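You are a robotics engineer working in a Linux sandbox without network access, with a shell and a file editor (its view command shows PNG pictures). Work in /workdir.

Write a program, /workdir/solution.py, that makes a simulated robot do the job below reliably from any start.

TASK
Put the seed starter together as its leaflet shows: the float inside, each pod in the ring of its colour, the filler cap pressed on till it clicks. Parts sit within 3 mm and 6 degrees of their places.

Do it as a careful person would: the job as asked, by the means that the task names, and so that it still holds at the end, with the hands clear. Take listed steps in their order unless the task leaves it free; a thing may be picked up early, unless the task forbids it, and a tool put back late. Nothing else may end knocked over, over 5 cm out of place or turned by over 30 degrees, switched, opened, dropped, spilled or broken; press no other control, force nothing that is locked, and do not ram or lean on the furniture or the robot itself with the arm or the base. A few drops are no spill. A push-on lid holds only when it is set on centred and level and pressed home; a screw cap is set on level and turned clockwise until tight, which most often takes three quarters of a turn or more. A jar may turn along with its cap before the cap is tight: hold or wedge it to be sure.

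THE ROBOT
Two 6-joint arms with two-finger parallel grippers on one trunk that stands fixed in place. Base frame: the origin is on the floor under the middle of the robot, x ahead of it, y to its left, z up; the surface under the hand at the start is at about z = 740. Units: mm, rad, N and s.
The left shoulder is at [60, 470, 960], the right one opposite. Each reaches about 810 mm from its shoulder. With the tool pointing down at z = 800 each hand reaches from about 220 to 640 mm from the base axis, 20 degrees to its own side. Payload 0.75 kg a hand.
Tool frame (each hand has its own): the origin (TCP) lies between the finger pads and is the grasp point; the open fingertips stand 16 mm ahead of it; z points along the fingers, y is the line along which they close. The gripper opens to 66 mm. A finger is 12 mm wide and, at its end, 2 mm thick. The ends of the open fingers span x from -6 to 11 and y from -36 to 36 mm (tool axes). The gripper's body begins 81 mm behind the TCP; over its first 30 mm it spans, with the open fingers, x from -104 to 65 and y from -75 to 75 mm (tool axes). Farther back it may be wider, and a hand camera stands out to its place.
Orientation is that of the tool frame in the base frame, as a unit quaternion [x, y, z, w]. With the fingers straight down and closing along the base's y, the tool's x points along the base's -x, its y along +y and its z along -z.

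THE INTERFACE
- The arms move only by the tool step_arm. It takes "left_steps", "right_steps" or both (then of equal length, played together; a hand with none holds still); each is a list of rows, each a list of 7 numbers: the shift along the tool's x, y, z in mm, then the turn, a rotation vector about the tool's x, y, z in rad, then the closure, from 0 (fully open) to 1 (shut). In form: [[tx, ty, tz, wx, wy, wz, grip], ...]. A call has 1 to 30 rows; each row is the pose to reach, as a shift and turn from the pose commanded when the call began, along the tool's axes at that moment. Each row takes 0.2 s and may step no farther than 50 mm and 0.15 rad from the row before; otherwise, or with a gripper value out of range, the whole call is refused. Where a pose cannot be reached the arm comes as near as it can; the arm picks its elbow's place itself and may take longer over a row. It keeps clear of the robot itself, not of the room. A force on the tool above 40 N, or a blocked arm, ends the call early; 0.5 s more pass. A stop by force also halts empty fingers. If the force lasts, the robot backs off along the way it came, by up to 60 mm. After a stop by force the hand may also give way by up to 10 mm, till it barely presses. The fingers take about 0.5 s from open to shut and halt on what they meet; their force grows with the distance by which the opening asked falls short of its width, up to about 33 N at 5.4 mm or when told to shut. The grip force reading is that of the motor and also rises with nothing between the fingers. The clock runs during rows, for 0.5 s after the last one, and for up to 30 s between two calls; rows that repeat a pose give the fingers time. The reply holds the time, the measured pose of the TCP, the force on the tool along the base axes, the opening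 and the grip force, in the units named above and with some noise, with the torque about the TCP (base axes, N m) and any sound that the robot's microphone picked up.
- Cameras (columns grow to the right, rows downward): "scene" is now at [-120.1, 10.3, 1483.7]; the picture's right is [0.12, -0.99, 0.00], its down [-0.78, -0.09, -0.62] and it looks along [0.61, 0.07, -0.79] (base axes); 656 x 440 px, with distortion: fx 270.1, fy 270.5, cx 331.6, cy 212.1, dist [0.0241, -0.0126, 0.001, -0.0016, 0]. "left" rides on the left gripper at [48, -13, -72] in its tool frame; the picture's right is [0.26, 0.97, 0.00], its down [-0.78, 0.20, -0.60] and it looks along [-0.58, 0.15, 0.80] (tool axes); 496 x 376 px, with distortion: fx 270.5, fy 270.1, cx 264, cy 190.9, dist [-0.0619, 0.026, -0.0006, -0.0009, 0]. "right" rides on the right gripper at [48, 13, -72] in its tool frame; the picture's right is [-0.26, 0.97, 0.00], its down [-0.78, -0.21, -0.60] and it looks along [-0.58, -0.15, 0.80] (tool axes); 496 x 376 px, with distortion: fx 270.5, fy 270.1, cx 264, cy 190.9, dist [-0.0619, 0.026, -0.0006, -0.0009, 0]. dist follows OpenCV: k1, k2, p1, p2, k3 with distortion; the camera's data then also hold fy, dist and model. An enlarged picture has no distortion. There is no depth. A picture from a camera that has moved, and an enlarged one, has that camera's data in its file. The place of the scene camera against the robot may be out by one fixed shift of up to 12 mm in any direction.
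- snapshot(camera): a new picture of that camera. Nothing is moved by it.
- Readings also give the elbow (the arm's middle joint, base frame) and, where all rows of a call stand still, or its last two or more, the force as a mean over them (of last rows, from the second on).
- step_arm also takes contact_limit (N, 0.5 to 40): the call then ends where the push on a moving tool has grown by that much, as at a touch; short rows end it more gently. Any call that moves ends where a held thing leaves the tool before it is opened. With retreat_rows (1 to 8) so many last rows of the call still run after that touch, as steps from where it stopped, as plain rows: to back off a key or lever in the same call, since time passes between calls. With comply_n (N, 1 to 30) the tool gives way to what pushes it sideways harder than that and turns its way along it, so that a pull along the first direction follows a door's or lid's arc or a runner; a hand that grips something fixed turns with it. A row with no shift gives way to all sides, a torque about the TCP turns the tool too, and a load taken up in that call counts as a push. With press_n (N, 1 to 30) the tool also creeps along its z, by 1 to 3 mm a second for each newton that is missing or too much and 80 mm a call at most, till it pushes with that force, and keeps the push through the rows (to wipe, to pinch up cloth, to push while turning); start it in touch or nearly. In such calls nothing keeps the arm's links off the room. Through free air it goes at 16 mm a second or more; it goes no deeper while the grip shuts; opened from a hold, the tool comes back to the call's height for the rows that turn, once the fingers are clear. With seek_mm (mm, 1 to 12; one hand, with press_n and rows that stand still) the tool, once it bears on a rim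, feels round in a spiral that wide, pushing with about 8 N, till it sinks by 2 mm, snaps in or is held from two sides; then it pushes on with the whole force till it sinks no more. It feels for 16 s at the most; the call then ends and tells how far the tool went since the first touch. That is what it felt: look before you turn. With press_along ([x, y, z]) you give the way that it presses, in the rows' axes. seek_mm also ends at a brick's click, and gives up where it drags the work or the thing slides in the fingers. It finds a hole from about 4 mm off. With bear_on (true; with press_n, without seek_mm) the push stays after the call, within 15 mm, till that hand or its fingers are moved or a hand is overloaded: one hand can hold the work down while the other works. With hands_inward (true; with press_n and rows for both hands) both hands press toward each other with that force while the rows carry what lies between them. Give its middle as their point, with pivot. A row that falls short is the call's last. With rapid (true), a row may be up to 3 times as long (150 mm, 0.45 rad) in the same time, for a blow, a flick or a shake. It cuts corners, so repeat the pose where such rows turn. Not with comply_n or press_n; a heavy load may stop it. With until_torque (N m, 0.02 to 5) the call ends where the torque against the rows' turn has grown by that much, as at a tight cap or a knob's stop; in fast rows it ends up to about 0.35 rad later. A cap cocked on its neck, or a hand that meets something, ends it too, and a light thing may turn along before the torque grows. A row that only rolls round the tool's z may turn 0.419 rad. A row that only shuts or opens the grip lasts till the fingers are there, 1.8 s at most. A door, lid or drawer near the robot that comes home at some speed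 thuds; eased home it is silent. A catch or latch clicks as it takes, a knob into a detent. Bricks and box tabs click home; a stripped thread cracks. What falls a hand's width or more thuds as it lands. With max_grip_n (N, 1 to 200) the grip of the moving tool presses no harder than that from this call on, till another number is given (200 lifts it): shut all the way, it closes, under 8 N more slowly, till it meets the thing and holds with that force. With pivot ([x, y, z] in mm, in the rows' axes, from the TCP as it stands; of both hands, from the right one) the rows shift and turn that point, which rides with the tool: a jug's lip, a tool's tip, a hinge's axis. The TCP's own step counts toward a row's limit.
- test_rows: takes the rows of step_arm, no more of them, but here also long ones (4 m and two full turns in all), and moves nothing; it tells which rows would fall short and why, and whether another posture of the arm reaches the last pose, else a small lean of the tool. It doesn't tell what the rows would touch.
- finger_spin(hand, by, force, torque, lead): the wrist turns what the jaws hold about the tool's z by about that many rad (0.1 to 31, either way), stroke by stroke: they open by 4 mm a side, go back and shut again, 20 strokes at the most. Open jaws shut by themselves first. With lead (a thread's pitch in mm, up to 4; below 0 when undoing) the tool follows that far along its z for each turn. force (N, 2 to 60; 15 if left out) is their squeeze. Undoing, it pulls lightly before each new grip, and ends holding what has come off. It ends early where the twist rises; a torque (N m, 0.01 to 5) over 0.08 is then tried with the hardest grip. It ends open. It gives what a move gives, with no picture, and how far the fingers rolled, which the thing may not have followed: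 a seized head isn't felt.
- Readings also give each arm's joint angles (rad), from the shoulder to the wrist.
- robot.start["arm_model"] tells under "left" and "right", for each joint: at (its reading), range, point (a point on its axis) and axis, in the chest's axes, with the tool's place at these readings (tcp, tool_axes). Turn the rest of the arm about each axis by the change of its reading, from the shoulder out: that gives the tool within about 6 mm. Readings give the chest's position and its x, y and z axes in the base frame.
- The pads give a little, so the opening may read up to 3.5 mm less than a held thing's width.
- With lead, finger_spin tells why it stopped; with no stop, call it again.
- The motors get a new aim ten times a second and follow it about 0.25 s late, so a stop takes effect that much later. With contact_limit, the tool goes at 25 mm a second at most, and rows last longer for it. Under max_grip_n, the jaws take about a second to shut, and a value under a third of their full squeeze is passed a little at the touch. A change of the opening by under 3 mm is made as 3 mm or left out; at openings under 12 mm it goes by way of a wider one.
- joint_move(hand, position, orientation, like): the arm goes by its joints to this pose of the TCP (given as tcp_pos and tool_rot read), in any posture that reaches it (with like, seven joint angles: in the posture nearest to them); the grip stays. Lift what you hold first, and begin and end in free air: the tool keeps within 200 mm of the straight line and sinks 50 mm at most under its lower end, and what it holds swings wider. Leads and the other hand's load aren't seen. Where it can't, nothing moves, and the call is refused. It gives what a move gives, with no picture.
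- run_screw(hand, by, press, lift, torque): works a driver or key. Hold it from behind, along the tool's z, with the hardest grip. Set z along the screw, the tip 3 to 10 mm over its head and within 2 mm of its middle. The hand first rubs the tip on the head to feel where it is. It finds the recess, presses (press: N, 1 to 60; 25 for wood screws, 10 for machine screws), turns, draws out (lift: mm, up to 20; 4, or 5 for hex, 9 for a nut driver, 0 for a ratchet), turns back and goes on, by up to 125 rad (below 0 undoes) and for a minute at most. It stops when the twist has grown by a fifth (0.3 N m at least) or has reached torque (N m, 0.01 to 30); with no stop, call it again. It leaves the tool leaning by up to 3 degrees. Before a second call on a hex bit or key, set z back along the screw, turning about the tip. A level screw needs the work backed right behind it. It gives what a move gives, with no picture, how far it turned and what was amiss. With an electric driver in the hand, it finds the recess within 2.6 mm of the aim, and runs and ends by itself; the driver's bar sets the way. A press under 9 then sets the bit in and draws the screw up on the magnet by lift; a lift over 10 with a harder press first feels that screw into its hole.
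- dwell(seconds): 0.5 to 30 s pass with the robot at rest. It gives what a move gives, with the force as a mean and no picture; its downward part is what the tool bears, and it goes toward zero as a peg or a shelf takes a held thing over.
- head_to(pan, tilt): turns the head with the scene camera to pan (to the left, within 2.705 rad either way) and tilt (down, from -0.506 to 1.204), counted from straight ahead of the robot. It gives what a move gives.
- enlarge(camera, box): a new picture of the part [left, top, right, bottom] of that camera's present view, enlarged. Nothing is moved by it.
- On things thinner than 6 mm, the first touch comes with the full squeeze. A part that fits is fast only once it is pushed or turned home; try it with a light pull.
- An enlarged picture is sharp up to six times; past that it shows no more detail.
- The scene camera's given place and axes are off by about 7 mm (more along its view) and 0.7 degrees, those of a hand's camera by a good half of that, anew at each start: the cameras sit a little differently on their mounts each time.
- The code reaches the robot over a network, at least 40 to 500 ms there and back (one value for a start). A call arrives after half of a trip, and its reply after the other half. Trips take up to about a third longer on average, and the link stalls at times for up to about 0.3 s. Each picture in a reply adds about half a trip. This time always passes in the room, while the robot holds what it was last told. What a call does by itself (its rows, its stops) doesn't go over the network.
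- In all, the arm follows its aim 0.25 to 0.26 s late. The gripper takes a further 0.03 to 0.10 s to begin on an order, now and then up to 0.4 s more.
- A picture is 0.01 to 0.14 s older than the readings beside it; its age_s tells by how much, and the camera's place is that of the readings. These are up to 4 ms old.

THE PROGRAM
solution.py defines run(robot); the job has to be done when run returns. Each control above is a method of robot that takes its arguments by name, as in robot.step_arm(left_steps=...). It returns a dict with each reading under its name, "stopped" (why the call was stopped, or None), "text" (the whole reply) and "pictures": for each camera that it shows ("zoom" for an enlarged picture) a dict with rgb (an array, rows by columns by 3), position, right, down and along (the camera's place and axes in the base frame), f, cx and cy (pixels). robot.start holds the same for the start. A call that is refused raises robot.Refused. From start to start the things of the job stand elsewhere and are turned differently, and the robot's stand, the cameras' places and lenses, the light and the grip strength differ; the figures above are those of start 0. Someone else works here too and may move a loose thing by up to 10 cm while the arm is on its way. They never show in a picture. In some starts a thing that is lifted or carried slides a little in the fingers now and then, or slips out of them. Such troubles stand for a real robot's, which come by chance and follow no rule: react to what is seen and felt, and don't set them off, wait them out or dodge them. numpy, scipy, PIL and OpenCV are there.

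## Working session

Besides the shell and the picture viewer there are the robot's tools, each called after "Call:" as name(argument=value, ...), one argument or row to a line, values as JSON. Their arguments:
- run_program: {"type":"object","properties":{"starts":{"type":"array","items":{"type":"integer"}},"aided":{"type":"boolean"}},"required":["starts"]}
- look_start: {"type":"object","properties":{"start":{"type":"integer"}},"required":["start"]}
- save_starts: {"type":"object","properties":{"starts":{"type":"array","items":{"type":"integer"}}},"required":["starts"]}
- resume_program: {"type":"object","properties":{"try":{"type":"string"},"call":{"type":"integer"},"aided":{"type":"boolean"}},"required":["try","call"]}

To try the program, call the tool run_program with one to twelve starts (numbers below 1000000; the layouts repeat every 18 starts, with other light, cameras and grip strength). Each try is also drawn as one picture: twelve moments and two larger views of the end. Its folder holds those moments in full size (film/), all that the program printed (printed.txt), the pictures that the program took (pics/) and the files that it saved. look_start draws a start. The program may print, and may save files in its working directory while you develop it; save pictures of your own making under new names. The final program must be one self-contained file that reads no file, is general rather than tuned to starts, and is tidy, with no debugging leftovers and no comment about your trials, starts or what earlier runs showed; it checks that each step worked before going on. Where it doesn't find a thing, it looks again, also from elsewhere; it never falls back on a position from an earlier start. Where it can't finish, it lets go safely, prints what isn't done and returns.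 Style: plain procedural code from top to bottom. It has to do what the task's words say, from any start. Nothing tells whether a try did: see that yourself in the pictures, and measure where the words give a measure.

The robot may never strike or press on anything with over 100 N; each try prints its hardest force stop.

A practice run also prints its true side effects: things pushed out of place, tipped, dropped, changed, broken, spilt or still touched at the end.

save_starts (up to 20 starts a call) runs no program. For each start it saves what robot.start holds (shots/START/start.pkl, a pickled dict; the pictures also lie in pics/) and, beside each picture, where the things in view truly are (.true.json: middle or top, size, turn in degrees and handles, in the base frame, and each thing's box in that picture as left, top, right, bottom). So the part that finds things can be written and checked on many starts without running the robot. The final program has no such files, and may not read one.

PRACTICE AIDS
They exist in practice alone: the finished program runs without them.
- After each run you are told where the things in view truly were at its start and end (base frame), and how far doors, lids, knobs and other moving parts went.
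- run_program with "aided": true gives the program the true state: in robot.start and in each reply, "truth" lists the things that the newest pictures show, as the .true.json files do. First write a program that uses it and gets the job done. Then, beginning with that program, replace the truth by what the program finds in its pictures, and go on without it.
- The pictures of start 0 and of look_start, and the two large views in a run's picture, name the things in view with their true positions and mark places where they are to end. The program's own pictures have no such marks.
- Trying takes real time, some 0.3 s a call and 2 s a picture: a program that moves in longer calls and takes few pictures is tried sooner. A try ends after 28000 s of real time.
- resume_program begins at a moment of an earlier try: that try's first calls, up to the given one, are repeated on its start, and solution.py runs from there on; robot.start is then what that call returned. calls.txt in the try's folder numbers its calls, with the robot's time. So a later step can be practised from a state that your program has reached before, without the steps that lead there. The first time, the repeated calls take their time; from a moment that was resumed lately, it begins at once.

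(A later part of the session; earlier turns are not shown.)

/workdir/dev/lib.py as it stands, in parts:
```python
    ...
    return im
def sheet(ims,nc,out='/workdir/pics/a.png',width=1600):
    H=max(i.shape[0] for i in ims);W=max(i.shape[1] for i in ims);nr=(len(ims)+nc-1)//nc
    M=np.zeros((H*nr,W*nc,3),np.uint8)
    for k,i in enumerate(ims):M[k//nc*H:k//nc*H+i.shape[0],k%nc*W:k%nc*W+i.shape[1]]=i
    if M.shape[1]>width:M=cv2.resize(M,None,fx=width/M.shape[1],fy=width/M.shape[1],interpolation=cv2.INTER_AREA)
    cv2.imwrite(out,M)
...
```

Call:
run_program(
  starts=[75,76,77,78,79,80,81,82,83,84,85,86],
)

```text
start 75: the program ran to its end; ended at 852 s after 745 calls; force stops 0; side effects: none; picture: runs/034_start75/film.png
truly, at the start (base frame, mm): seed starter tank middle [538.0, 21.0, 782.0], turned -100.0 degrees; level float middle [516.0, -430.0, 790.0], turned -67.0 degrees; grow deck middle [406.0, 370.0, 754.0], turned -73.0 degrees; red seed pod middle [677.0, -266.0, 785.0], turned -91.0 degrees; pod dome middle [337.0, -78.0, 755.0], turned -71.0 degrees; blue seed pod middle [608.0, -333.0, 785.0], turned -91.0 degrees; pod dome middle [360.0, -180.0, 755.0], turned -64.0 degrees; yellow seed pod middle [678.0, -198.0, 785.0], turned -91.0 degrees; pod dome middle [388.0, -302.0, 755.0], turned -75.0 degrees; yellow seed pod middle [609.0, -265.0, 785.0], turned -91.0 degrees; pod dome middle [483.0, -197.0, 755.0], turned -92.0 degrees; red seed pod middle [610.0, -197.0, 785.0], turned -91.0 degrees; pod dome middle [484.0, -269.0, 755.0], turned -86.0 degrees; blue seed pod middle [676.0, -334.0, 785.0], turned -91.0 degrees; pod dome middle [515.0, -334.0, 755.0], turned -72.0 degrees; lamp post middle [661.0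, -398.0, 847.0], turned -91.0 degrees
truly, at the end (base frame, mm): seed starter tank middle [337.0, 10.0, 782.0], turned -88.0 degrees; level float middle [361.0, -90.0, 798.0], turned -25.0 degrees; grow deck middle [317.0, 8.0, 831.0], turned -88.0 degrees; red seed pod middle [274.0, 43.0, 816.0], turned -52.0 degrees; pod dome middle [272.0, 108.0, 851.0], turned 23.0 degrees; blue seed pod middle [357.0, 46.0, 816.0], turned -17.0 degrees; pod dome middle [358.0, 46.0, 852.0], turned -111.0 degrees; yellow seed pod middle [360.0, -20.0, 815.0], turned 12.0 degrees; pod dome middle [355.0, 113.0, 851.0], turned 27.0 degrees; yellow seed pod middle [272.0, 109.0, 815.0], turned -38.0 degrees; pod dome middle [276.0, -22.0, 852.0], turned -106.0 degrees; red seed pod middle [356.0, 113.0, 815.0], turned -29.0 degrees; pod dome middle [273.0, 43.0, 852.0], turned 7.0 degrees; blue seed pod middle [276.0, -23.0, 816.0], turned -42.0 degrees; pod dome middle [360.0, -21.0, 851.0], turned 11.0 degrees; lamp post middle [420.0, 12.0, 883.0], turned -88.0 degrees
Setback: the dome has swung in the fingers
Done.

start 76: the program ran to its end; ended at 730 s after 658 calls; force stops 0; side effects: none; picture: runs/034_start76/film.png
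truly, at the start (base frame, mm): seed starter tank middle [497.0, 13.0, 782.0], turned -87.0 degrees; level float middle [532.0, -433.0, 790.0], turned -97.0 degrees; grow deck middle [466.0, 345.0, 754.0], turned -78.0 degrees; red seed pod middle [667.0, -302.0, 785.0], turned -92.0 degrees; pod dome middle [391.0, -197.0, 755.0], turned -81.0 degrees; blue seed pod middle [597.0, -368.0, 785.0], turned -92.0 degrees; pod dome middle [457.0, -213.0, 755.0], turned -89.0 degrees; yellow seed pod middle [669.0, -234.0, 785.0], turned -92.0 degrees; pod dome middle [414.0, -329.0, 755.0], turned -61.0 degrees; yellow seed pod middle [599.0, -300.0, 785.0], turned -92.0 degrees; pod dome middle [520.0, -183.0, 755.0], turned -95.0 degrees; red seed pod middle [602.0, -232.0, 785.0], turned -92.0 degrees; pod dome middle [519.0, -252.0, 755.0], turned -100.0 degrees; blue seed pod middle [665.0, -370.0, 785.0], turned -92.0 degrees; pod dome middle [515.0, -352.0, 755.0], turned -82.0 degrees; lamp post middle [649.0, -434.0, 847.0], turned -92.0 degrees
truly, at the end (base frame, mm): seed starter tank middle [346.0, 10.0, 782.0], turned -89.0 degrees; level float middle [368.0, -91.0, 798.0], turned 125.0 degrees; grow deck middle [326.0, 9.0, 831.0], turned -89.0 degrees; red seed pod middle [283.0, 45.0, 816.0], turned -49.0 degrees; pod dome middle [282.0, 111.0, 851.0], turned -139.0 degrees; blue seed pod middle [367.0, 46.0, 816.0], turned -18.0 degrees; pod dome middle [284.0, 46.0, 852.0], turned -128.0 degrees; yellow seed pod middle [368.0, -19.0, 815.0], turned -108.0 degrees; pod dome middle [366.0, 111.0, 851.0], turned 47.0 degrees; yellow seed pod middle [282.0, 111.0, 815.0], turned -108.0 degrees; pod dome middle [284.0, -21.0, 852.0], turned -93.0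 degrees; red seed pod middle [366.0, 111.0, 815.0], turned -99.0 degrees; pod dome middle [368.0, -19.0, 851.0], turned -138.0 degrees; blue seed pod middle [285.0, -21.0, 816.0], turned -30.0 degrees; pod dome middle [367.0, 46.0, 852.0], turned -90.0 degrees; lamp post middle [429.0, 10.0, 883.0], turned -89.0 degrees
Done.

start 77: the program ran to its end; ended at 1193 s after 1017 calls; force stops 0; side effects: none; picture: runs/034_start77/film.png
truly, at the start (base frame, mm): seed starter tank middle [509.0, 18.0, 782.0], turned -80.0 degrees; level float middle [489.0, -344.0, 790.0], turned -103.0 degrees; grow deck middle [475.0, 383.0, 754.0], turned -84.0 degrees; red seed pod middle [661.0, -284.0, 785.0], turned -88.0 degrees; pod dome middle [428.0, -190.0, 755.0], turned -96.0 degrees; blue seed pod middle [595.0, -355.0, 785.0], turned -88.0 degrees; pod dome middle [449.0, -256.0, 755.0], turned -100.0 degrees; yellow seed pod middle [658.0, -216.0, 785.0], turned -88.0 degrees; pod dome middle [331.0, -339.0, 755.0], turned -63.0 degrees; yellow seed pod middle [593.0, -287.0, 785.0], turned -88.0 degrees; pod dome middle [519.0, -193.0, 755.0], turned -96.0 degrees; red seed pod middle [590.0, -219.0, 785.0], turned -88.0 degrees; pod dome middle [522.0, -268.0, 755.0], turned -96.0 degrees; blue seed pod middle [663.0, -352.0, 785.0], turned -88.0 degrees; pod dome middle [428.0, -323.0, 755.0], turned -76.0 degrees; lamp post middle [652.0, -417.0, 847.0], turned -88.0 degrees
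truly, at the end (base frame, mm): seed starter tank middle [336.0, 23.0, 782.0], turned -87.0 degrees; level float middle [361.0, -76.0, 798.0], turned 100.0 degrees; grow deck middle [318.0, 22.0, 831.0], turned -87.0 degrees; red seed pod middle [274.0, 57.0, 816.0], turned -52.0 degrees; pod dome middle [274.0, 57.0, 852.0], turned -139.0 degrees; blue seed pod middle [358.0, 60.0, 816.0], turned 21.0 degrees; pod dome middle [357.0, 60.0, 852.0], turned -129.0 degrees; yellow seed pod middle [361.0, -5.0, 815.0], turned -102.0 degrees; pod dome middle [356.0, 126.0, 851.0], turned -104.0 degrees; yellow seed pod middle [271.0, 123.0, 815.0], turned 5.0 degrees; pod dome middle [278.0, -9.0, 852.0], turned -81.0 degrees; red seed pod middle [356.0, 126.0, 815.0], turned -29.0 degrees; pod dome middle [360.0, -5.0, 851.0], turned -44.0 degrees; blue seed pod middle [277.0, -9.0, 816.0], turned -29.0 degrees; pod dome middle [271.0, 123.0, 851.0], turned -93.0 degrees; lamp post middle [419.0, 27.0, 883.0], turned -87.0 degrees
Setback: the right arm was stopped: stopped in row 5 (right hand): the held thing left the tool; the commanded pose is now the measured one
Setback: the dome has swung in the fingers
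Setback: the dome has swung in the fingers
Setback: the dome has swung in the fingers
Setback: the dome has swung in the fingers
Setback: the dome has swung in the fingers
Setback: the dome has swung in the fingers
Done.

start 78: the program ran to its end; ended at 1003 s after 756 calls; force stops 0; side effects: none; picture: runs/034_start78/film.png
truly, at the start (base frame, mm): seed starter tank middle [529.0, 25.0, 782.0], turned -89.0 degrees; level float middle [531.0, -279.0, 790.0], turned -77.0 degrees; grow deck middle [430.0, 360.0, 754.0], turned -98.0 degrees; red seed pod middle [667.0, -242.0, 785.0], turned -90.0 degrees; pod dome middle [334.0, -90.0, 755.0], turned -126.0 degrees; blue seed pod middle [599.0, -310.0, 785.0], turned -90.0 degrees; pod dome middle [454.0, -269.0, 755.0], turned -92.0 degrees; yellow seed pod middle [667.0, -174.0, 785.0], turned -90.0 degrees; pod dome middle [351.0, -354.0, 755.0], turned -76.0 degrees; yellow seed pod middle [599.0, -242.0, 785.0], turned -90.0 degrees; pod dome middle [508.0, -193.0, 755.0], turned -109.0 degrees; red seed pod middle [599.0, -174.0, 785.0], turned -90.0 degrees; pod dome middle [389.0, -176.0, 755.0], turned -68.0 degrees; blue seed pod middle [667.0, -310.0, 785.0], turned -90.0 degrees; pod dome middle [520.0, -352.0, 755.0], turned -87.0 degrees; lamp post middle [653.0, -374.0, 847.0], turned -90.0 degrees
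truly, at the end (base frame, mm): seed starter tank middle [344.0, 30.0, 782.0], turned -87.0 degrees; level float middle [370.0, -70.0, 798.0], turned -44.0 degrees; grow deck middle [324.0, 29.0, 831.0], turned -87.0 degrees; red seed pod middle [280.0, 63.0, 816.0], turned -48.0 degrees; pod dome middle [277.0, 130.0, 851.0], turned -175.0 degrees; blue seed pod middle [365.0, 68.0, 816.0], turned -18.0 degrees; pod dome middle [280.0, 63.0, 852.0], turned -121.0 degrees; yellow seed pod middle [367.0, 2.0, 815.0], turned -123.0 degrees; pod dome middle [362.0, 134.0, 851.0], turned 37.0 degrees; yellow seed pod middle [277.0, 130.0, 815.0], turned -48.0 degrees; pod dome middle [284.0, -1.0, 852.0], turned -76.0 degrees; red seed pod middle [361.0, 134.0, 815.0], turned -27.0 degrees; pod dome middle [366.0, 68.0, 852.0], turned -117.0 degrees; blue seed pod middle [284.0, -2.0, 816.0], turned -56.0 degrees; pod dome middle [368.0, 2.0, 851.0], turned -94.0 degrees; lamp post middle [427.0, 33.0, 883.0], turned -87.0 degrees
Setback: the lamp has swung in the fingers
Done.

start 79: the program ran to its end; ended at 1589 s after 1140 calls; force stops 0; side effects: none; picture: runs/034_start79/film.png
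truly, at the start (base frame, mm): seed starter tank middle [539.0, 35.0, 782.0], turned -89.0 degrees; level float middle [498.0, -439.0, 790.0], turned -89.0 degrees; grow deck middle [411.0, 359.0, 754.0], turned -95.0 degrees; red seed pod middle [656.0, -271.0, 785.0], turned -88.0 degrees; pod dome middle [322.0, -133.0, 755.0], turned -73.0 degrees; blue seed pod middle [591.0, -342.0, 785.0], turned -88.0 degrees; pod dome middle [371.0, -282.0, 755.0], turned -63.0 degrees; yellow seed pod middle [653.0, -204.0, 785.0], turned -88.0 degrees; pod dome middle [349.0, -204.0, 755.0], turned -114.0 degrees; yellow seed pod middle [588.0, -274.0, 785.0], turned -88.0 degrees; pod dome middle [505.0, -166.0, 755.0], turned -84.0 degrees; red seed pod middle [585.0, -206.0, 785.0], turned -88.0 degrees; pod dome middle [495.0, -258.0, 755.0], turned -67.0 degrees; blue seed pod middle [658.0, -339.0, 785.0], turned -88.0 degrees; pod dome middle [506.0, -344.0, 755.0], turned -93.0 degrees; lamp post middle [647.0, -404.0, 847.0], turned -88.0 degrees
truly, at the end (base frame, mm): seed starter tank middle [346.0, 27.0, 782.0], turned -88.0 degrees; level float middle [369.0, -73.0, 798.0], turned 33.0 degrees; grow deck middle [327.0, 25.0, 831.0], turned -88.0 degrees; red seed pod middle [283.0, 61.0, 816.0], turned -48.0 degrees; pod dome middle [367.0, 63.0, 852.0], turned -133.0 degrees; blue seed pod middle [367.0, 63.0, 816.0], turned -19.0 degrees; pod dome middle [366.0, 129.0, 851.0], turned -103.0 degrees; yellow seed pod middle [369.0, -2.0, 815.0], turned -107.0 degrees; pod dome middle [281.0, 127.0, 851.0], turned -153.0 degrees; yellow seed pod middle [282.0, 127.0, 815.0], turned -8.0 degrees; pod dome middle [287.0, -4.0, 852.0], turned -52.0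 degrees; red seed pod middle [366.0, 129.0, 815.0], turned -29.0 degrees; pod dome middle [369.0, -3.0, 851.0], turned -14.0 degrees; blue seed pod middle [286.0, -4.0, 816.0], turned -27.0 degrees; pod dome middle [283.0, 60.0, 852.0], turned -1.0 degrees; lamp post middle [429.0, 29.0, 883.0], turned -88.0 degrees
Setback: the lamp has swung in the fingers
Setback: the lamp has swung in the fingers
Setback: the lamp has swung in the fingers
Setback: the lamp has swung in the fingers
Setback: the lamp slipped out of the fingers
Setback: the lamp has swung in the fingers
Done.

start 80: the program ran to its end; ended at 1020 s after 660 calls; force stops 0; side effects: none; picture: runs/034_start80/film.png
truly, at the start (base frame, mm): seed starter tank middle [569.0, 34.0, 782.0], turned -95.0 degrees; level float middle [512.0, -439.0, 790.0], turned -94.0 degrees; grow deck middle [434.0, 373.0, 754.0], turned -87.0 degrees; red seed pod middle [663.0, -277.0, 785.0], turned -87.0 degrees; pod dome middle [358.0, -180.0, 755.0], turned -104.0 degrees; blue seed pod middle [599.0, -348.0, 785.0], turned -87.0 degrees; pod dome middle [425.0, -252.0, 755.0], turned -120.0 degrees; yellow seed pod middle [659.0, -209.0, 785.0], turned -87.0 degrees; pod dome middle [342.0, -306.0, 755.0], turned -97.0 degrees; yellow seed pod middle [595.0, -280.0, 785.0], turned -87.0 degrees; pod dome middle [471.0, -165.0, 755.0], turned -59.0 degrees; red seed pod middle [591.0, -213.0, 785.0], turned -87.0 degrees; pod dome middle [509.0, -253.0, 755.0], turned -109.0 degrees; blue seed pod middle [666.0, -345.0, 785.0], turned -87.0 degrees; pod dome middle [445.0, -335.0, 755.0], turned -88.0 degrees; lamp post middle [656.0, -409.0, 847.0], turned -87.0 degrees
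truly, at the end (base frame, mm): seed starter tank middle [335.0, 28.0, 782.0], turned -88.0 degrees; level float middle [360.0, -72.0, 798.0], turned 137.0 degrees; grow deck middle [315.0, 26.0, 831.0], turned -88.0 degrees; red seed pod middle [273.0, 61.0, 816.0], turned -59.0 degrees; pod dome middle [357.0, 64.0, 852.0], turned -153.0 degrees; blue seed pod middle [357.0, 65.0, 816.0], turned -18.0 degrees; pod dome middle [273.0, 62.0, 852.0], turned -39.0 degrees; yellow seed pod middle [358.0, -2.0, 815.0], turned 2.0 degrees; pod dome middle [354.0, 130.0, 851.0], turned -135.0 degrees; yellow seed pod middle [269.0, 128.0, 815.0], turned -38.0 degrees; pod dome middle [275.0, -5.0, 852.0], turned -29.0 degrees; red seed pod middle [354.0, 130.0, 815.0], turned -28.0 degrees; pod dome middle [358.0, -2.0, 851.0], turned -68.0 degrees; blue seed pod middle [274.0, -5.0, 816.0], turned -28.0 degrees; pod dome middle [269.0, 127.0, 851.0], turned -107.0 degrees; lamp post middle [418.0, 30.0, 883.0], turned -88.0 degrees
Done.

start 81: the program ran to its end; ended at 876 s after 685 calls; force stops 0; side effects: none; picture: runs/034_start81/film.png
truly, at the start (base frame, mm): seed starter tank middle [584.0, 16.0, 782.0], turned -90.0 degrees; level float middle [510.0, -440.0, 790.0], turned -86.0 degrees; grow deck middle [488.0, 351.0, 754.0], turned -92.0 degrees; red seed pod middle [658.0, -277.0, 785.0], turned -92.0 degrees; pod dome middle [407.0, -87.0, 755.0], turned -120.0 degrees; blue seed pod middle [588.0, -343.0, 785.0], turned -92.0 degrees; pod dome middle [336.0, -261.0, 755.0], turned -93.0 degrees; yellow seed pod middle [660.0, -209.0, 785.0], turned -92.0 degrees; pod dome middle [400.0, -333.0, 755.0], turned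 -66.0 degrees; yellow seed pod middle [590.0, -275.0, 785.0], turned -92.0 degrees; pod dome middle [458.0, -184.0, 755.0], turned -118.0 degrees; red seed pod middle [592.0, -207.0, 785.0], turned -92.0 degrees; pod dome middle [490.0, -271.0, 755.0], turned -93.0 degrees; blue seed pod middle [656.0, -345.0, 785.0], turned -92.0 degrees; pod dome middle [500.0, -336.0, 755.0], turned -75.0 degrees; lamp post middle [640.0, -409.0, 847.0], turned -92.0 degrees
truly, at the end (base frame, mm): seed starter tank middle [334.0, 18.0, 782.0], turned -89.0 degrees; level float middle [358.0, -83.0, 798.0], turned 135.0 degrees; grow deck middle [314.0, 18.0, 831.0], turned -89.0 degrees; red seed pod middle [271.0, 53.0, 816.0], turned -58.0 degrees; pod dome middle [356.0, 56.0, 852.0], turned 123.0 degrees; blue seed pod middle [356.0, 56.0, 816.0], turned 13.0 degrees; pod dome middle [354.0, 122.0, 851.0], turned -1.0 degrees; yellow seed pod middle [358.0, -10.0, 815.0], turned -9.0 degrees; pod dome middle [270.0, 121.0, 851.0], turned 56.0 degrees; yellow seed pod middle [270.0, 120.0, 815.0], turned -8.0 degrees; pod dome middle [272.0, -13.0, 852.0], turned -44.0 degrees; red seed pod middle [354.0, 121.0, 815.0], turned -99.0 degrees; pod dome middle [358.0, -10.0, 851.0], turned -133.0 degrees; blue seed pod middle [272.0, -13.0, 816.0], turned -36.0 degrees; pod dome middle [271.0, 52.0, 852.0], turned -83.0 degrees; lamp post middle [417.0, 19.0, 883.0], turned -88.0 degrees
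Done.

start 82: the program ran to its end; ended at 842 s after 667 calls; force stops 0; side effects: none; picture: runs/034_start82/film.png
truly, at the start (base frame, mm): seed starter tank middle [511.0, 21.0, 782.0], turned -100.0 degrees; level float middle [439.0, -340.0, 790.0], turned -98.0 degrees; grow deck middle [402.0, 353.0, 754.0], turned -79.0 degrees; red seed pod middle [658.0, -275.0, 785.0], turned -87.0 degrees; pod dome middle [433.0, -196.0, 755.0], turned -103.0 degrees; blue seed pod middle [593.0, -346.0, 785.0], turned -87.0 degrees; pod dome middle [354.0, -267.0, 755.0], turned -62.0 degrees; yellow seed pod middle [655.0, -207.0, 785.0], turned -87.0 degrees; pod dome middle [456.0, -276.0, 755.0], turned -91.0 degrees; yellow seed pod middle [590.0, -278.0, 785.0], turned -87.0 degrees; pod dome middle [504.0, -186.0, 755.0], turned -78.0 degrees; red seed pod middle [587.0, -210.0, 785.0], turned -87.0 degrees; pod dome middle [518.0, -261.0, 755.0], turned -90.0 degrees; blue seed pod middle [661.0, -343.0, 785.0], turned -87.0 degrees; pod dome middle [508.0, -358.0, 755.0], turned -88.0 degrees; lamp post middle [650.0, -408.0, 847.0], turned -87.0 degrees
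truly, at the end (base frame, mm): seed starter tank middle [341.0, 20.0, 782.0], turned -89.0 degrees; level float middle [363.0, -79.0, 798.0], turned -117.0 degrees; grow deck middle [322.0, 20.0, 831.0], turned -89.0 degrees; red seed pod middle [280.0, 57.0, 816.0], turned -60.0 degrees; pod dome middle [364.0, 58.0, 852.0], turned -142.0 degrees; blue seed pod middle [364.0, 58.0, 816.0], turned -19.0 degrees; pod dome middle [363.0, 124.0, 851.0], turned 29.0 degrees; yellow seed pod middle [365.0, -8.0, 815.0], turned 21.0 degrees; pod dome middle [279.0, 122.0, 851.0], turned 20.0 degrees; yellow seed pod middle [278.0, 122.0, 815.0], turned -9.0 degrees; pod dome middle [280.0, -9.0, 852.0], turned -37.0 degrees; red seed pod middle [363.0, 124.0, 815.0], turned -19.0 degrees; pod dome middle [364.0, -9.0, 851.0], turned -41.0 degrees; blue seed pod middle [280.0, -9.0, 816.0], turned -29.0 degrees; pod dome middle [280.0, 57.0, 852.0], turned 4.0 degrees; lamp post middle [424.0, 20.0, 883.0], turned -89.0 degrees
Done.

start 83: the program ran to its end; ended at 1076 s after 765 calls; force stops 0; side effects: none; picture: runs/034_start83/film.png
truly, at the start (base frame, mm): seed starter tank middle [529.0, 19.0, 782.0], turned -83.0 degrees; level float middle [376.0, -407.0, 790.0], turned -115.0 degrees; grow deck middle [421.0, 380.0, 754.0], turned -84.0 degrees; red seed pod middle [660.0, -281.0, 785.0], turned -85.0 degrees; pod dome middle [387.0, -186.0, 755.0], turned -94.0 degrees; blue seed pod middle [598.0, -355.0, 785.0], turned -85.0 degrees; pod dome middle [375.0, -269.0, 755.0], turned -76.0 degrees; yellow seed pod middle [654.0, -213.0, 785.0], turned -85.0 degrees; pod dome middle [457.0, -211.0, 755.0], turned -88.0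 degrees; yellow seed pod middle [592.0, -287.0, 785.0], turned -85.0 degrees; pod dome middle [518.0, -177.0, 755.0], turned -87.0 degrees; red seed pod middle [587.0, -219.0, 785.0], turned -85.0 degrees; pod dome middle [501.0, -275.0, 755.0], turned -88.0 degrees; blue seed pod middle [666.0, -349.0, 785.0], turned -85.0 degrees; pod dome middle [510.0, -347.0, 755.0], turned -88.0 degrees; lamp post middle [657.0, -414.0, 847.0], turned -85.0 degrees
truly, at the end (base frame, mm): seed starter tank middle [335.0, 31.0, 782.0], turned -91.0 degrees; level float middle [355.0, -68.0, 798.0], turned 131.0 degrees; grow deck middle [317.0, 32.0, 831.0], turned -91.0 degrees; red seed pod middle [276.0, 69.0, 816.0], turned -106.0 degrees; pod dome middle [277.0, 136.0, 851.0], turned -156.0 degrees; blue seed pod middle [360.0, 68.0, 816.0], turned 20.0 degrees; pod dome middle [361.0, 134.0, 851.0], turned -110.0 degrees; yellow seed pod middle [359.0, 2.0, 815.0], turned -76.0 degrees; pod dome middle [275.0, 68.0, 852.0], turned -142.0 degrees; yellow seed pod middle [277.0, 135.0, 815.0], turned -6.0 degrees; pod dome middle [275.0, 2.0, 852.0], turned -47.0 degrees; red seed pod middle [361.0, 134.0, 815.0], turned -34.0 degrees; pod dome middle [358.0, 2.0, 851.0], turned -40.0 degrees; blue seed pod middle [275.0, 3.0, 816.0], turned 36.0 degrees; pod dome middle [360.0, 68.0, 852.0], turned 21.0 degrees; lamp post middle [419.0, 31.0, 883.0], turned -91.0 degrees
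Setback: the dome has swung in the fingers
Setback: the right arm was stopped: stopped in row 4 (right hand): the held thing left the tool; the commanded pose is now the measured one
Done.

start 84: the program ran to its end; ended at 959 s after 726 calls; force stops 0; side effects: none; picture: runs/034_start84/film.png
truly, at the start (base frame, mm): seed starter tank middle [577.0, 22.0, 782.0], turned -86.0 degrees; level float middle [533.0, -360.0, 790.0], turned -59.0 degrees; grow deck middle [389.0, 352.0, 754.0], turned -91.0 degrees; red seed pod middle [668.0, -276.0, 785.0], turned -87.0 degrees; pod dome middle [421.0, -112.0, 755.0], turned -78.0 degrees; blue seed pod middle [604.0, -348.0, 785.0], turned -87.0 degrees; pod dome middle [332.0, -205.0, 755.0], turned -66.0 degrees; yellow seed pod middle [664.0, -208.0, 785.0], turned -87.0 degrees; pod dome middle [455.0, -312.0, 755.0], turned -96.0 degrees; yellow seed pod middle [600.0, -280.0, 785.0], turned -87.0 degrees; pod dome middle [517.0, -183.0, 755.0], turned -59.0 degrees; red seed pod middle [596.0, -212.0, 785.0], turned -87.0 degrees; pod dome middle [437.0, -209.0, 755.0], turned -74.0 degrees; blue seed pod middle [672.0, -344.0, 785.0], turned -87.0 degrees; pod dome middle [523.0, -288.0, 755.0], turned -73.0 degrees; lamp post middle [661.0, -409.0, 847.0], turned -87.0 degrees
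truly, at the end (base frame, mm): seed starter tank middle [338.0, 22.0, 782.0], turned -88.0 degrees; level float middle [362.0, -77.0, 798.0], turned 34.0 degrees; grow deck middle [319.0, 21.0, 831.0], turned -88.0 degrees; red seed pod middle [277.0, 57.0, 816.0], turned -48.0 degrees; pod dome middle [357.0, 124.0, 851.0], turned -56.0 degrees; blue seed pod middle [360.0, 60.0, 816.0], turned -27.0 degrees; pod dome middle [273.0, 123.0, 851.0], turned -104.0 degrees; yellow seed pod middle [362.0, -6.0, 815.0], turned -107.0 degrees; pod dome middle [360.0, 60.0, 852.0], turned -114.0 degrees; yellow seed pod middle [273.0, 122.0, 815.0], turned -27.0 degrees; pod dome middle [277.0, -10.0, 852.0], turned -35.0 degrees; red seed pod middle [357.0, 125.0, 815.0], turned -26.0 degrees; pod dome middle [277.0, 57.0, 852.0], turned -93.0 degrees; blue seed pod middle [278.0, -9.0, 816.0], turned -36.0 degrees; pod dome middle [363.0, -6.0, 851.0], turned -32.0 degrees; lamp post middle [421.0, 25.0, 883.0], turned -88.0 degrees
Setback: the dome is not where it was
Done.

start 85: the program ran to its end; ended at 1090 s after 682 calls; force stops 0; side effects: none; picture: runs/034_start85/film.png
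truly, at the start (base frame, mm): seed starter tank middle [568.0, 14.0, 782.0], turned -83.0 degrees; level float middle [440.0, -362.0, 790.0], turned -70.0 degrees; grow deck middle [401.0, 349.0, 754.0], turned -104.0 degrees; red seed pod middle [667.0, -308.0, 785.0], turned -94.0 degrees; pod dome middle [382.0, -174.0, 755.0], turned -94.0 degrees; blue seed pod middle [595.0, -371.0, 785.0], turned -94.0 degrees; pod dome middle [455.0, -266.0, 755.0], turned -101.0 degrees; yellow seed pod middle [672.0, -240.0, 785.0], turned -94.0 degrees; pod dome middle [324.0, -280.0, 755.0], turned -81.0 degrees; yellow seed pod middle [599.0, -303.0, 785.0], turned -94.0 degrees; pod dome middle [506.0, -190.0, 755.0], turned -93.0 degrees; red seed pod middle [604.0, -235.0, 785.0], turned -94.0 degrees; pod dome middle [521.0, -258.0, 755.0], turned -100.0 degrees; blue seed pod middle [662.0, -376.0, 785.0], turned -94.0 degrees; pod dome middle [520.0, -339.0, 755.0], turned -99.0 degrees; lamp post middle [644.0, -439.0, 847.0], turned -94.0 degrees
truly, at the end (base frame, mm): seed starter tank middle [338.0, 18.0, 782.0], turned -88.0 degrees; level float middle [361.0, -83.0, 798.0], turned -128.0 degrees; grow deck middle [318.0, 16.0, 831.0], turned -88.0 degrees; red seed pod middle [274.0, 52.0, 816.0], turned -48.0 degrees; pod dome middle [272.0, 119.0, 851.0], turned -123.0 degrees; blue seed pod middle [359.0, 54.0, 816.0], turned 12.0 degrees; pod dome middle [359.0, 53.0, 852.0], turned 0.0 degrees; yellow seed pod middle [361.0, -12.0, 815.0], turned 12.0 degrees; pod dome middle [356.0, 121.0, 851.0], turned 11.0 degrees; yellow seed pod middle [272.0, 118.0, 815.0], turned -37.0 degrees; pod dome middle [277.0, -14.0, 852.0], turned -62.0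 degrees; red seed pod middle [356.0, 121.0, 815.0], turned -28.0 degrees; pod dome middle [361.0, -12.0, 851.0], turned -28.0 degrees; blue seed pod middle [276.0, -15.0, 816.0], turned -27.0 degrees; pod dome middle [274.0, 51.0, 852.0], turned -17.0 degrees; lamp post middle [421.0, 20.0, 883.0], turned -88.0 degrees
Done.

start 86: the program ran to its end; ended at 969 s after 765 calls; force stops 0; side effects: none; picture: runs/034_start86/film.png
truly, at the start (base frame, mm): seed starter tank middle [568.0, 30.0, 782.0], turned -93.0 degrees; level float middle [540.0, -376.0, 790.0], turned -95.0 degrees; grow deck middle [456.0, 343.0, 754.0], turned -85.0 degrees; red seed pod middle [676.0, -253.0, 785.0], turned -90.0 degrees; pod dome middle [409.0, -126.0, 755.0], turned -58.0 degrees; blue seed pod middle [608.0, -320.0, 785.0], turned -90.0 degrees; pod dome middle [360.0, -214.0, 755.0], turned -92.0 degrees; yellow seed pod middle [676.0, -185.0, 785.0], turned -90.0 degrees; pod dome middle [333.0, -316.0, 755.0], turned -62.0 degrees; yellow seed pod middle [608.0, -252.0, 785.0], turned -90.0 degrees; pod dome middle [479.0, -163.0, 755.0], turned -92.0 degrees; red seed pod middle [608.0, -184.0, 785.0], turned -90.0 degrees; pod dome middle [507.0, -263.0, 755.0], turned -66.0 degrees; blue seed pod middle [676.0, -321.0, 785.0], turned -90.0 degrees; pod dome middle [434.0, -341.0, 755.0], turned -68.0 degrees; lamp post middle [661.0, -385.0, 847.0], turned -90.0 degrees
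truly, at the end (base frame, mm): seed starter tank middle [324.0, 12.0, 782.0], turned -88.0 degrees; level float middle [349.0, -87.0, 798.0], turned -53.0 degrees; grow deck middle [304.0, 10.0, 831.0], turned -88.0 degrees; red seed pod middle [261.0, 45.0, 816.0], turned -50.0 degrees; pod dome middle [346.0, -18.0, 851.0], turned -48.0 degrees; blue seed pod middle [345.0, 48.0, 816.0], turned -24.0 degrees; pod dome middle [344.0, 48.0, 852.0], turned -131.0 degrees; yellow seed pod middle [347.0, -18.0, 815.0], turned 12.0 degrees; pod dome middle [343.0, 115.0, 851.0], turned 39.0 degrees; yellow seed pod middle [260.0, 112.0, 815.0], turned -48.0 degrees; pod dome middle [260.0, 112.0, 851.0], turned 97.0 degrees; red seed pod middle [343.0, 115.0, 815.0], turned -28.0 degrees; pod dome middle [263.0, -19.0, 852.0], turned 47.0 degrees; blue seed pod middle [263.0, -20.0, 816.0], turned -36.0 degrees; pod dome middle [261.0, 46.0, 852.0], turned 24.0 degrees; lamp post middle [407.0, 15.0, 883.0], turned -88.0 degrees
Setback: the dome is not where it was
Done.
```

```bash
cd /workdir; ls runs/034_start75 runs/034_start75/film; cat dev/brief.sh; for s in $(seq 75 86); do echo "$s $(grep -E 'left ' runs/034_start$s/notes.txt | grep -v travel | grep '\] left' | tail -1 | cut -c1-100) snaps: $(grep -c -iE 'snap|click' runs/034_start$s/notes.txt)"; done
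```

```text
runs/034_start75:
calls.txt
film
film.png
log.pkl
notes.txt
pics
printed.txt
solution.py
views.pkl

runs/034_start75/film:
00_0s.png
01_38s.png
02_62s.png
03_104s.png
04_151s.png
05_194s.png
06_272s.png
07_339s.png
08_476s.png
09_657s.png
10_730s.png
11_852s.png
#!/bin/bash
# brief.sh RUN : one line per part
for d in /workdir/runs/$1*; do echo "== $(basename $d)"; python3 - $d/notes.txt <<'PY'
import sys,re
out=[];cur=None
for l in open(sys.argv[1]):
    m=re.match(r'\[(\d+) (\d+)s\] (.*)',l)
    if not m:continue
    n,t,r=m.groups();w=r.split()
    if w[0]=='=====':cur=[f'{w[1]}@{n}'];out.append(cur)
    elif cur is None:continue
    elif w[0]=='lined':cur.append('l')
    elif w[0]=='wiggled':cur.append('W')
    elif w[0]=='seen':cur.append('s')
    elif w[0]=='press':cur.append('p')
    elif w[0]=='left':cur.append('(%.1f %.1f %.1f)'%tuple(map(float,w[1:4])))
    elif w[0] in('SETBACK','!!','lost','turned'):cur.append(f'\n   [{n}] {r[:200]}\n   ')
    elif w[0]=='real':cur.append(f'\n{t}s {r}')
print(' | '.join(c[0]+' '+''.join(c[1:]) for c in out))
PY
done
75 [736 840s] left 0.27 1.19 1.74 [0.1 1.0 -1.5 -0.6 -1.5 -0.7] snaps: 1
76 [649 719s] left 1.39 -0.45 1.72 [-0.3 0.2 -2.9 -0.7 -1.3 -0.8] snaps: 1
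77 [1008 1180s] left 2.00 -1.01 1.25 [0.3 3.3 -2.8 0.2 -1.0 -0.7] snaps: 1
78 [747 988s] left 0.50 0.73 1.68 [0.4 1.3 -1.5 -0.7 -1.2 -0.9] snaps: 1
79 [1131 1574s] left 1.14 0.84 1.74 [0.1 1.6 -1.9 -0.9 -1.5 -0.3] snaps: 1
80 [651 1003s] left 0.20 1.16 1.49 [-0.1 1.1 -1.2 0.2 -1.3 -0.7] snaps: 1
81 [676 862s] left 0.09 1.37 1.54 [0.0 1.3 -1.0 -0.3 -1.3 -0.8] snaps: 1
82 [658 828s] left 1.17 0.52 1.68 [0.4 2.7 -1.6 -0.9 -1.1 -0.9] snaps: 1
83 [756 1060s] left 0.07 0.79 1.31 [-0.0 1.1 -1.3 -0.1 -1.1 -0.6] snaps: 1
84 [717 944s] left 0.46 1.03 1.90 [0.5 1.1 -1.5 -1.2 -1.4 -0.6] snaps: 1
85 [673 1071s] left 0.20 1.05 1.61 [-0.1 1.4 -1.1 -0.6 -1.2 -0.9] snaps: 1
86 [756 955s] left 0.22 1.37 1.68 [-0.1 1.3 -0.9 -0.8 -1.2 -0.8] snaps: 1
```

```bash
cd /workdir; cat > dev/ends.py <<'EOF'
# ends.py RUN : the end views of all starts of a run on one sheet
import sys,glob,cv2,numpy as np
ims=[]
for d in sorted(glob.glob(f'/workdir/runs/{sys.argv[1]}_start*'),key=lambda d:int(d.split('start')[-1])):
    F=sorted(glob.glob(d+'/pics/*zoom*.png'),key=lambda f:int(f.split('/')[-1].split('_')[0]))
    im=cv2.imread(F[-1]);im=cv2.resize(im,(450,int(450*im.shape[0]/im.shape[1])),interpolation=cv2.INTER_AREA)
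    cv2.putText(im,d.split('start')[-1],(5,25),0,0.8,(0,255,255),2);ims.append(im)
nc=4;H=max(i.shape[0] for i in ims);M=np.zeros((H*((len(ims)+nc-1)//nc),450*nc,3),np.uint8)
for k,i in enumerate(ims):M[k//nc*H:k//nc*H+i.shape[0],k%nc*450:k%nc*450+450]=i
cv2.imwrite('/workdir/pics/a.png',M)
EOF
python3 dev/ends.py 034
```

```text
(no output)
```

View /workdir/pics/a.png

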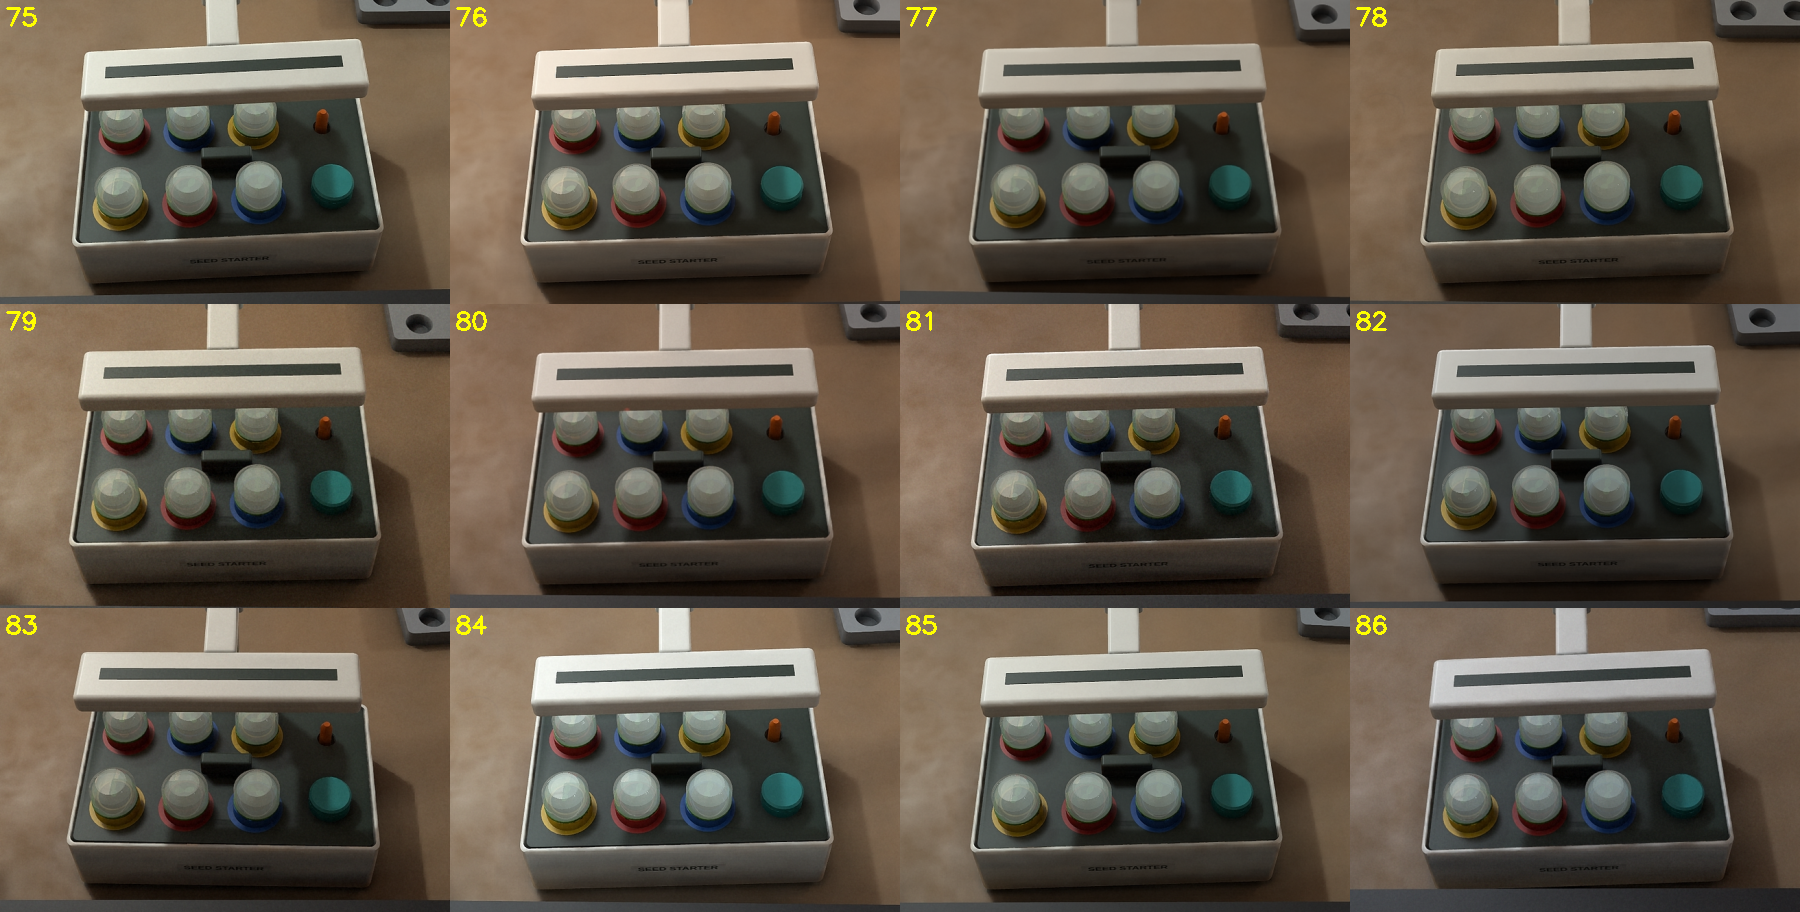

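View /workdir/runs/034_start79/film.png

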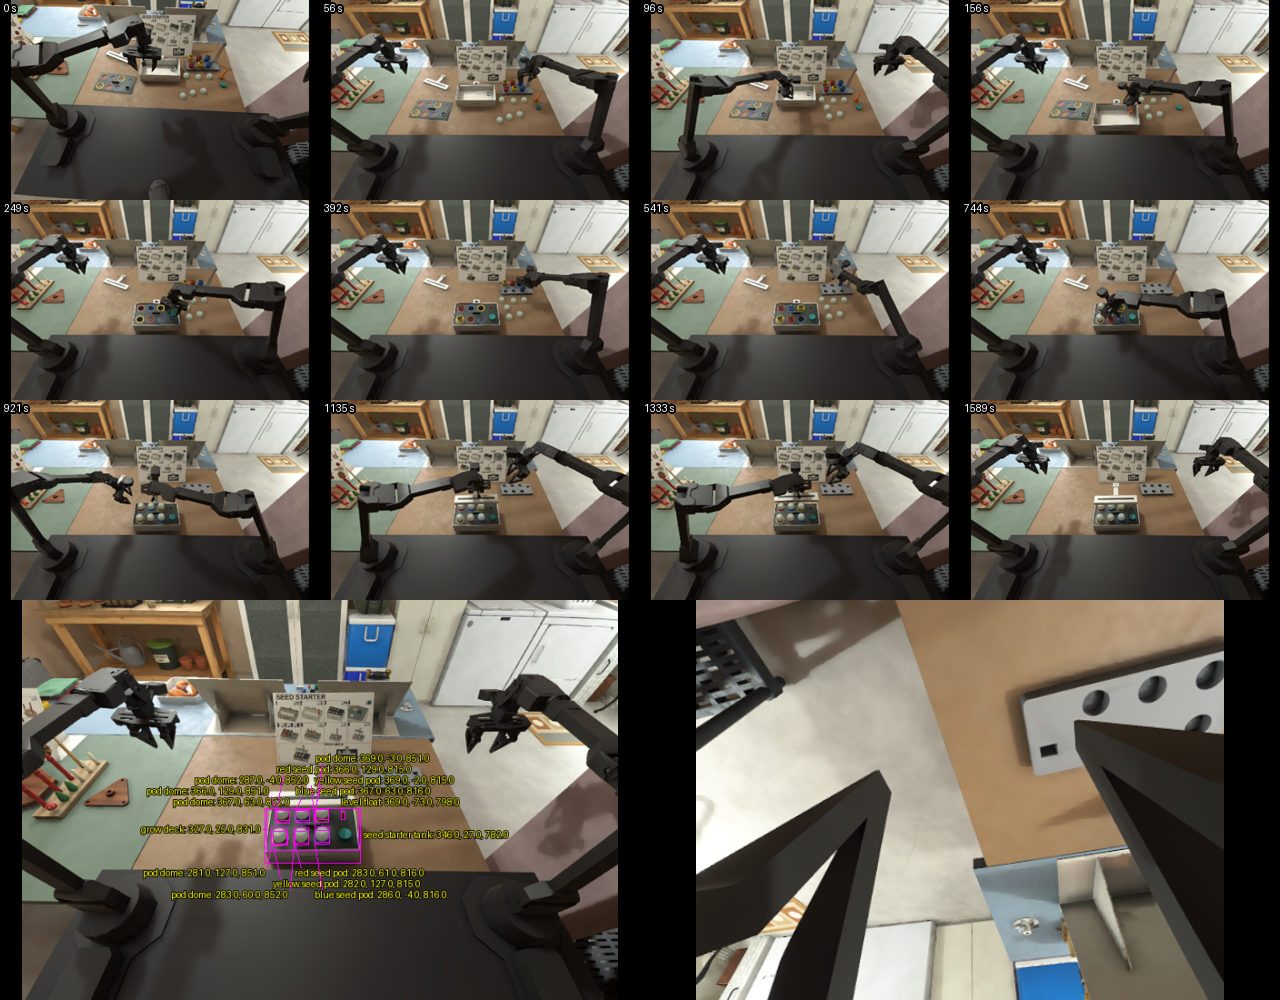

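```bash
cd /workdir; dev/brief.sh 034_start77 | cut -c1-400; dev/brief.sh 034_start79 | cut -c1-400 | tail -16
```

```text
== 034_start77
float@20  | float@53 ls(1.1 1.5 0.4) | deck@90 ls(0.7 0.2 0.3) | cap@128 llWs
   [163] !! step_arm None (heard: snap)
   p(0.4 -0.1 0.5) | pod@174 ls(1.1 -0.3 0.6) | pod@208 ls(0.3 -0.5 0.1) | pod@244 ls(0.4 -0.7 0.9) | pod@276 ls(0.4 -0.6 0.3) | pod@313 
   [325] !! step_arm stopped in row 5 (right hand): the held thing left the tool; the commanded pose is now the measured one (stopped in row 5 (right hand): the held thing left the tool; the commanded pose is 
   
   [325] SETBACK the right arm was stopped: stopped in row 5 (right hand): the held thing left the tool; the commanded pose is now the measured one
    | pod@334 ls(0.3 -1.3 0.2) | pod@366 ls(0.4 -1.0 0.7) | dome@397 ls(1.2 -0.3 2.0) | dome@435 ls(1.5 -0.8 2.9) | dome@472 ls(0.7 -1.3 3.1) | dome@506 lls(1.4 -0.3 3.1) | dome@544 ls(2.5 -0.2 2.1) | dome@580 l
   [598] SETBACK the dome has swung in the fingers
    | dome@607  | dome@621 l
   [637] SETBACK the dome has swung in the fingers
    | dome@646  | dome@660 l
   [677] SETBACK the dome has swung in the fingers
    | dome@686  | dome@700 l
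   [721] SETBACK the dome has swung in the fingers
    | dome@730  | dome@744 l
   [766] SETBACK the dome has swung in the fingers
    | dome@775  | dome@789 lWs
   [810] SETBACK the dome has swung in the fingers
    | dome@819  | dome@833 ls(1.0 -1.3 2.7) | post@870 lWls(0.4 0.3 1.0) | lamp@930 llllls(2.0 -1.0 1.2)
1190s real 1696.96 cpu 206.39
float@20  | float@56  | float@78 lls(0.4 0.6 0.7) | deck@116 ls(0.6 0.2 0.3) | cap@152 lspp
   [185] !! step_arm None (heard: snap)
   p(0.4 -0.2 0.7) | pod@196 ls(0.9 -0.5 0.4) | pod@230 ls(0.7 -0.7 0.1) | pod@261 lls(0.6 -0.6 0.4) | pod@296 ls(0.3 -0.5 0.3) | pod@330 ls(0.2 -1.0 0.4) | pod@361 ls(0.5 -0.6 0.8) | dome@395 ls(0.8 -0.5 2.6) | dome@429 ls(0.6 -0.6 1.7) | dome@466 ls(1.5 -1.0 2.3) | dome@500 ls(1.6 -0.5 3.1) | dome@538 ls(2.1 -0.4 1.9) | dome@574 ls(0.7 -1.3 3.5) | post@607 ls(0.5 -0.2 0.3) | lamp@654 llll
   [696] SETBACK the lamp has swung in the fingers
    | lamp@706  | lamp@721 llllllss
   [798] SETBACK the lamp has swung in the fingers
    | lamp@808  | lamp@822 lllll
   [880] SETBACK the lamp has swung in the fingers
    | lamp@890  | lamp@904 llllll
   [960] SETBACK the lamp has swung in the fingers
    | lamp@970  | lamp@985 
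   [994] SETBACK the lamp slipped out of the fingers
    | lamp@1003 llllll
   [1065] SETBACK the lamp has swung in the fingers
    | lamp@1075  | lamp@1089 lls(1.1 0.8 1.7)
1585s real 2242.02 cpu 263.18
```

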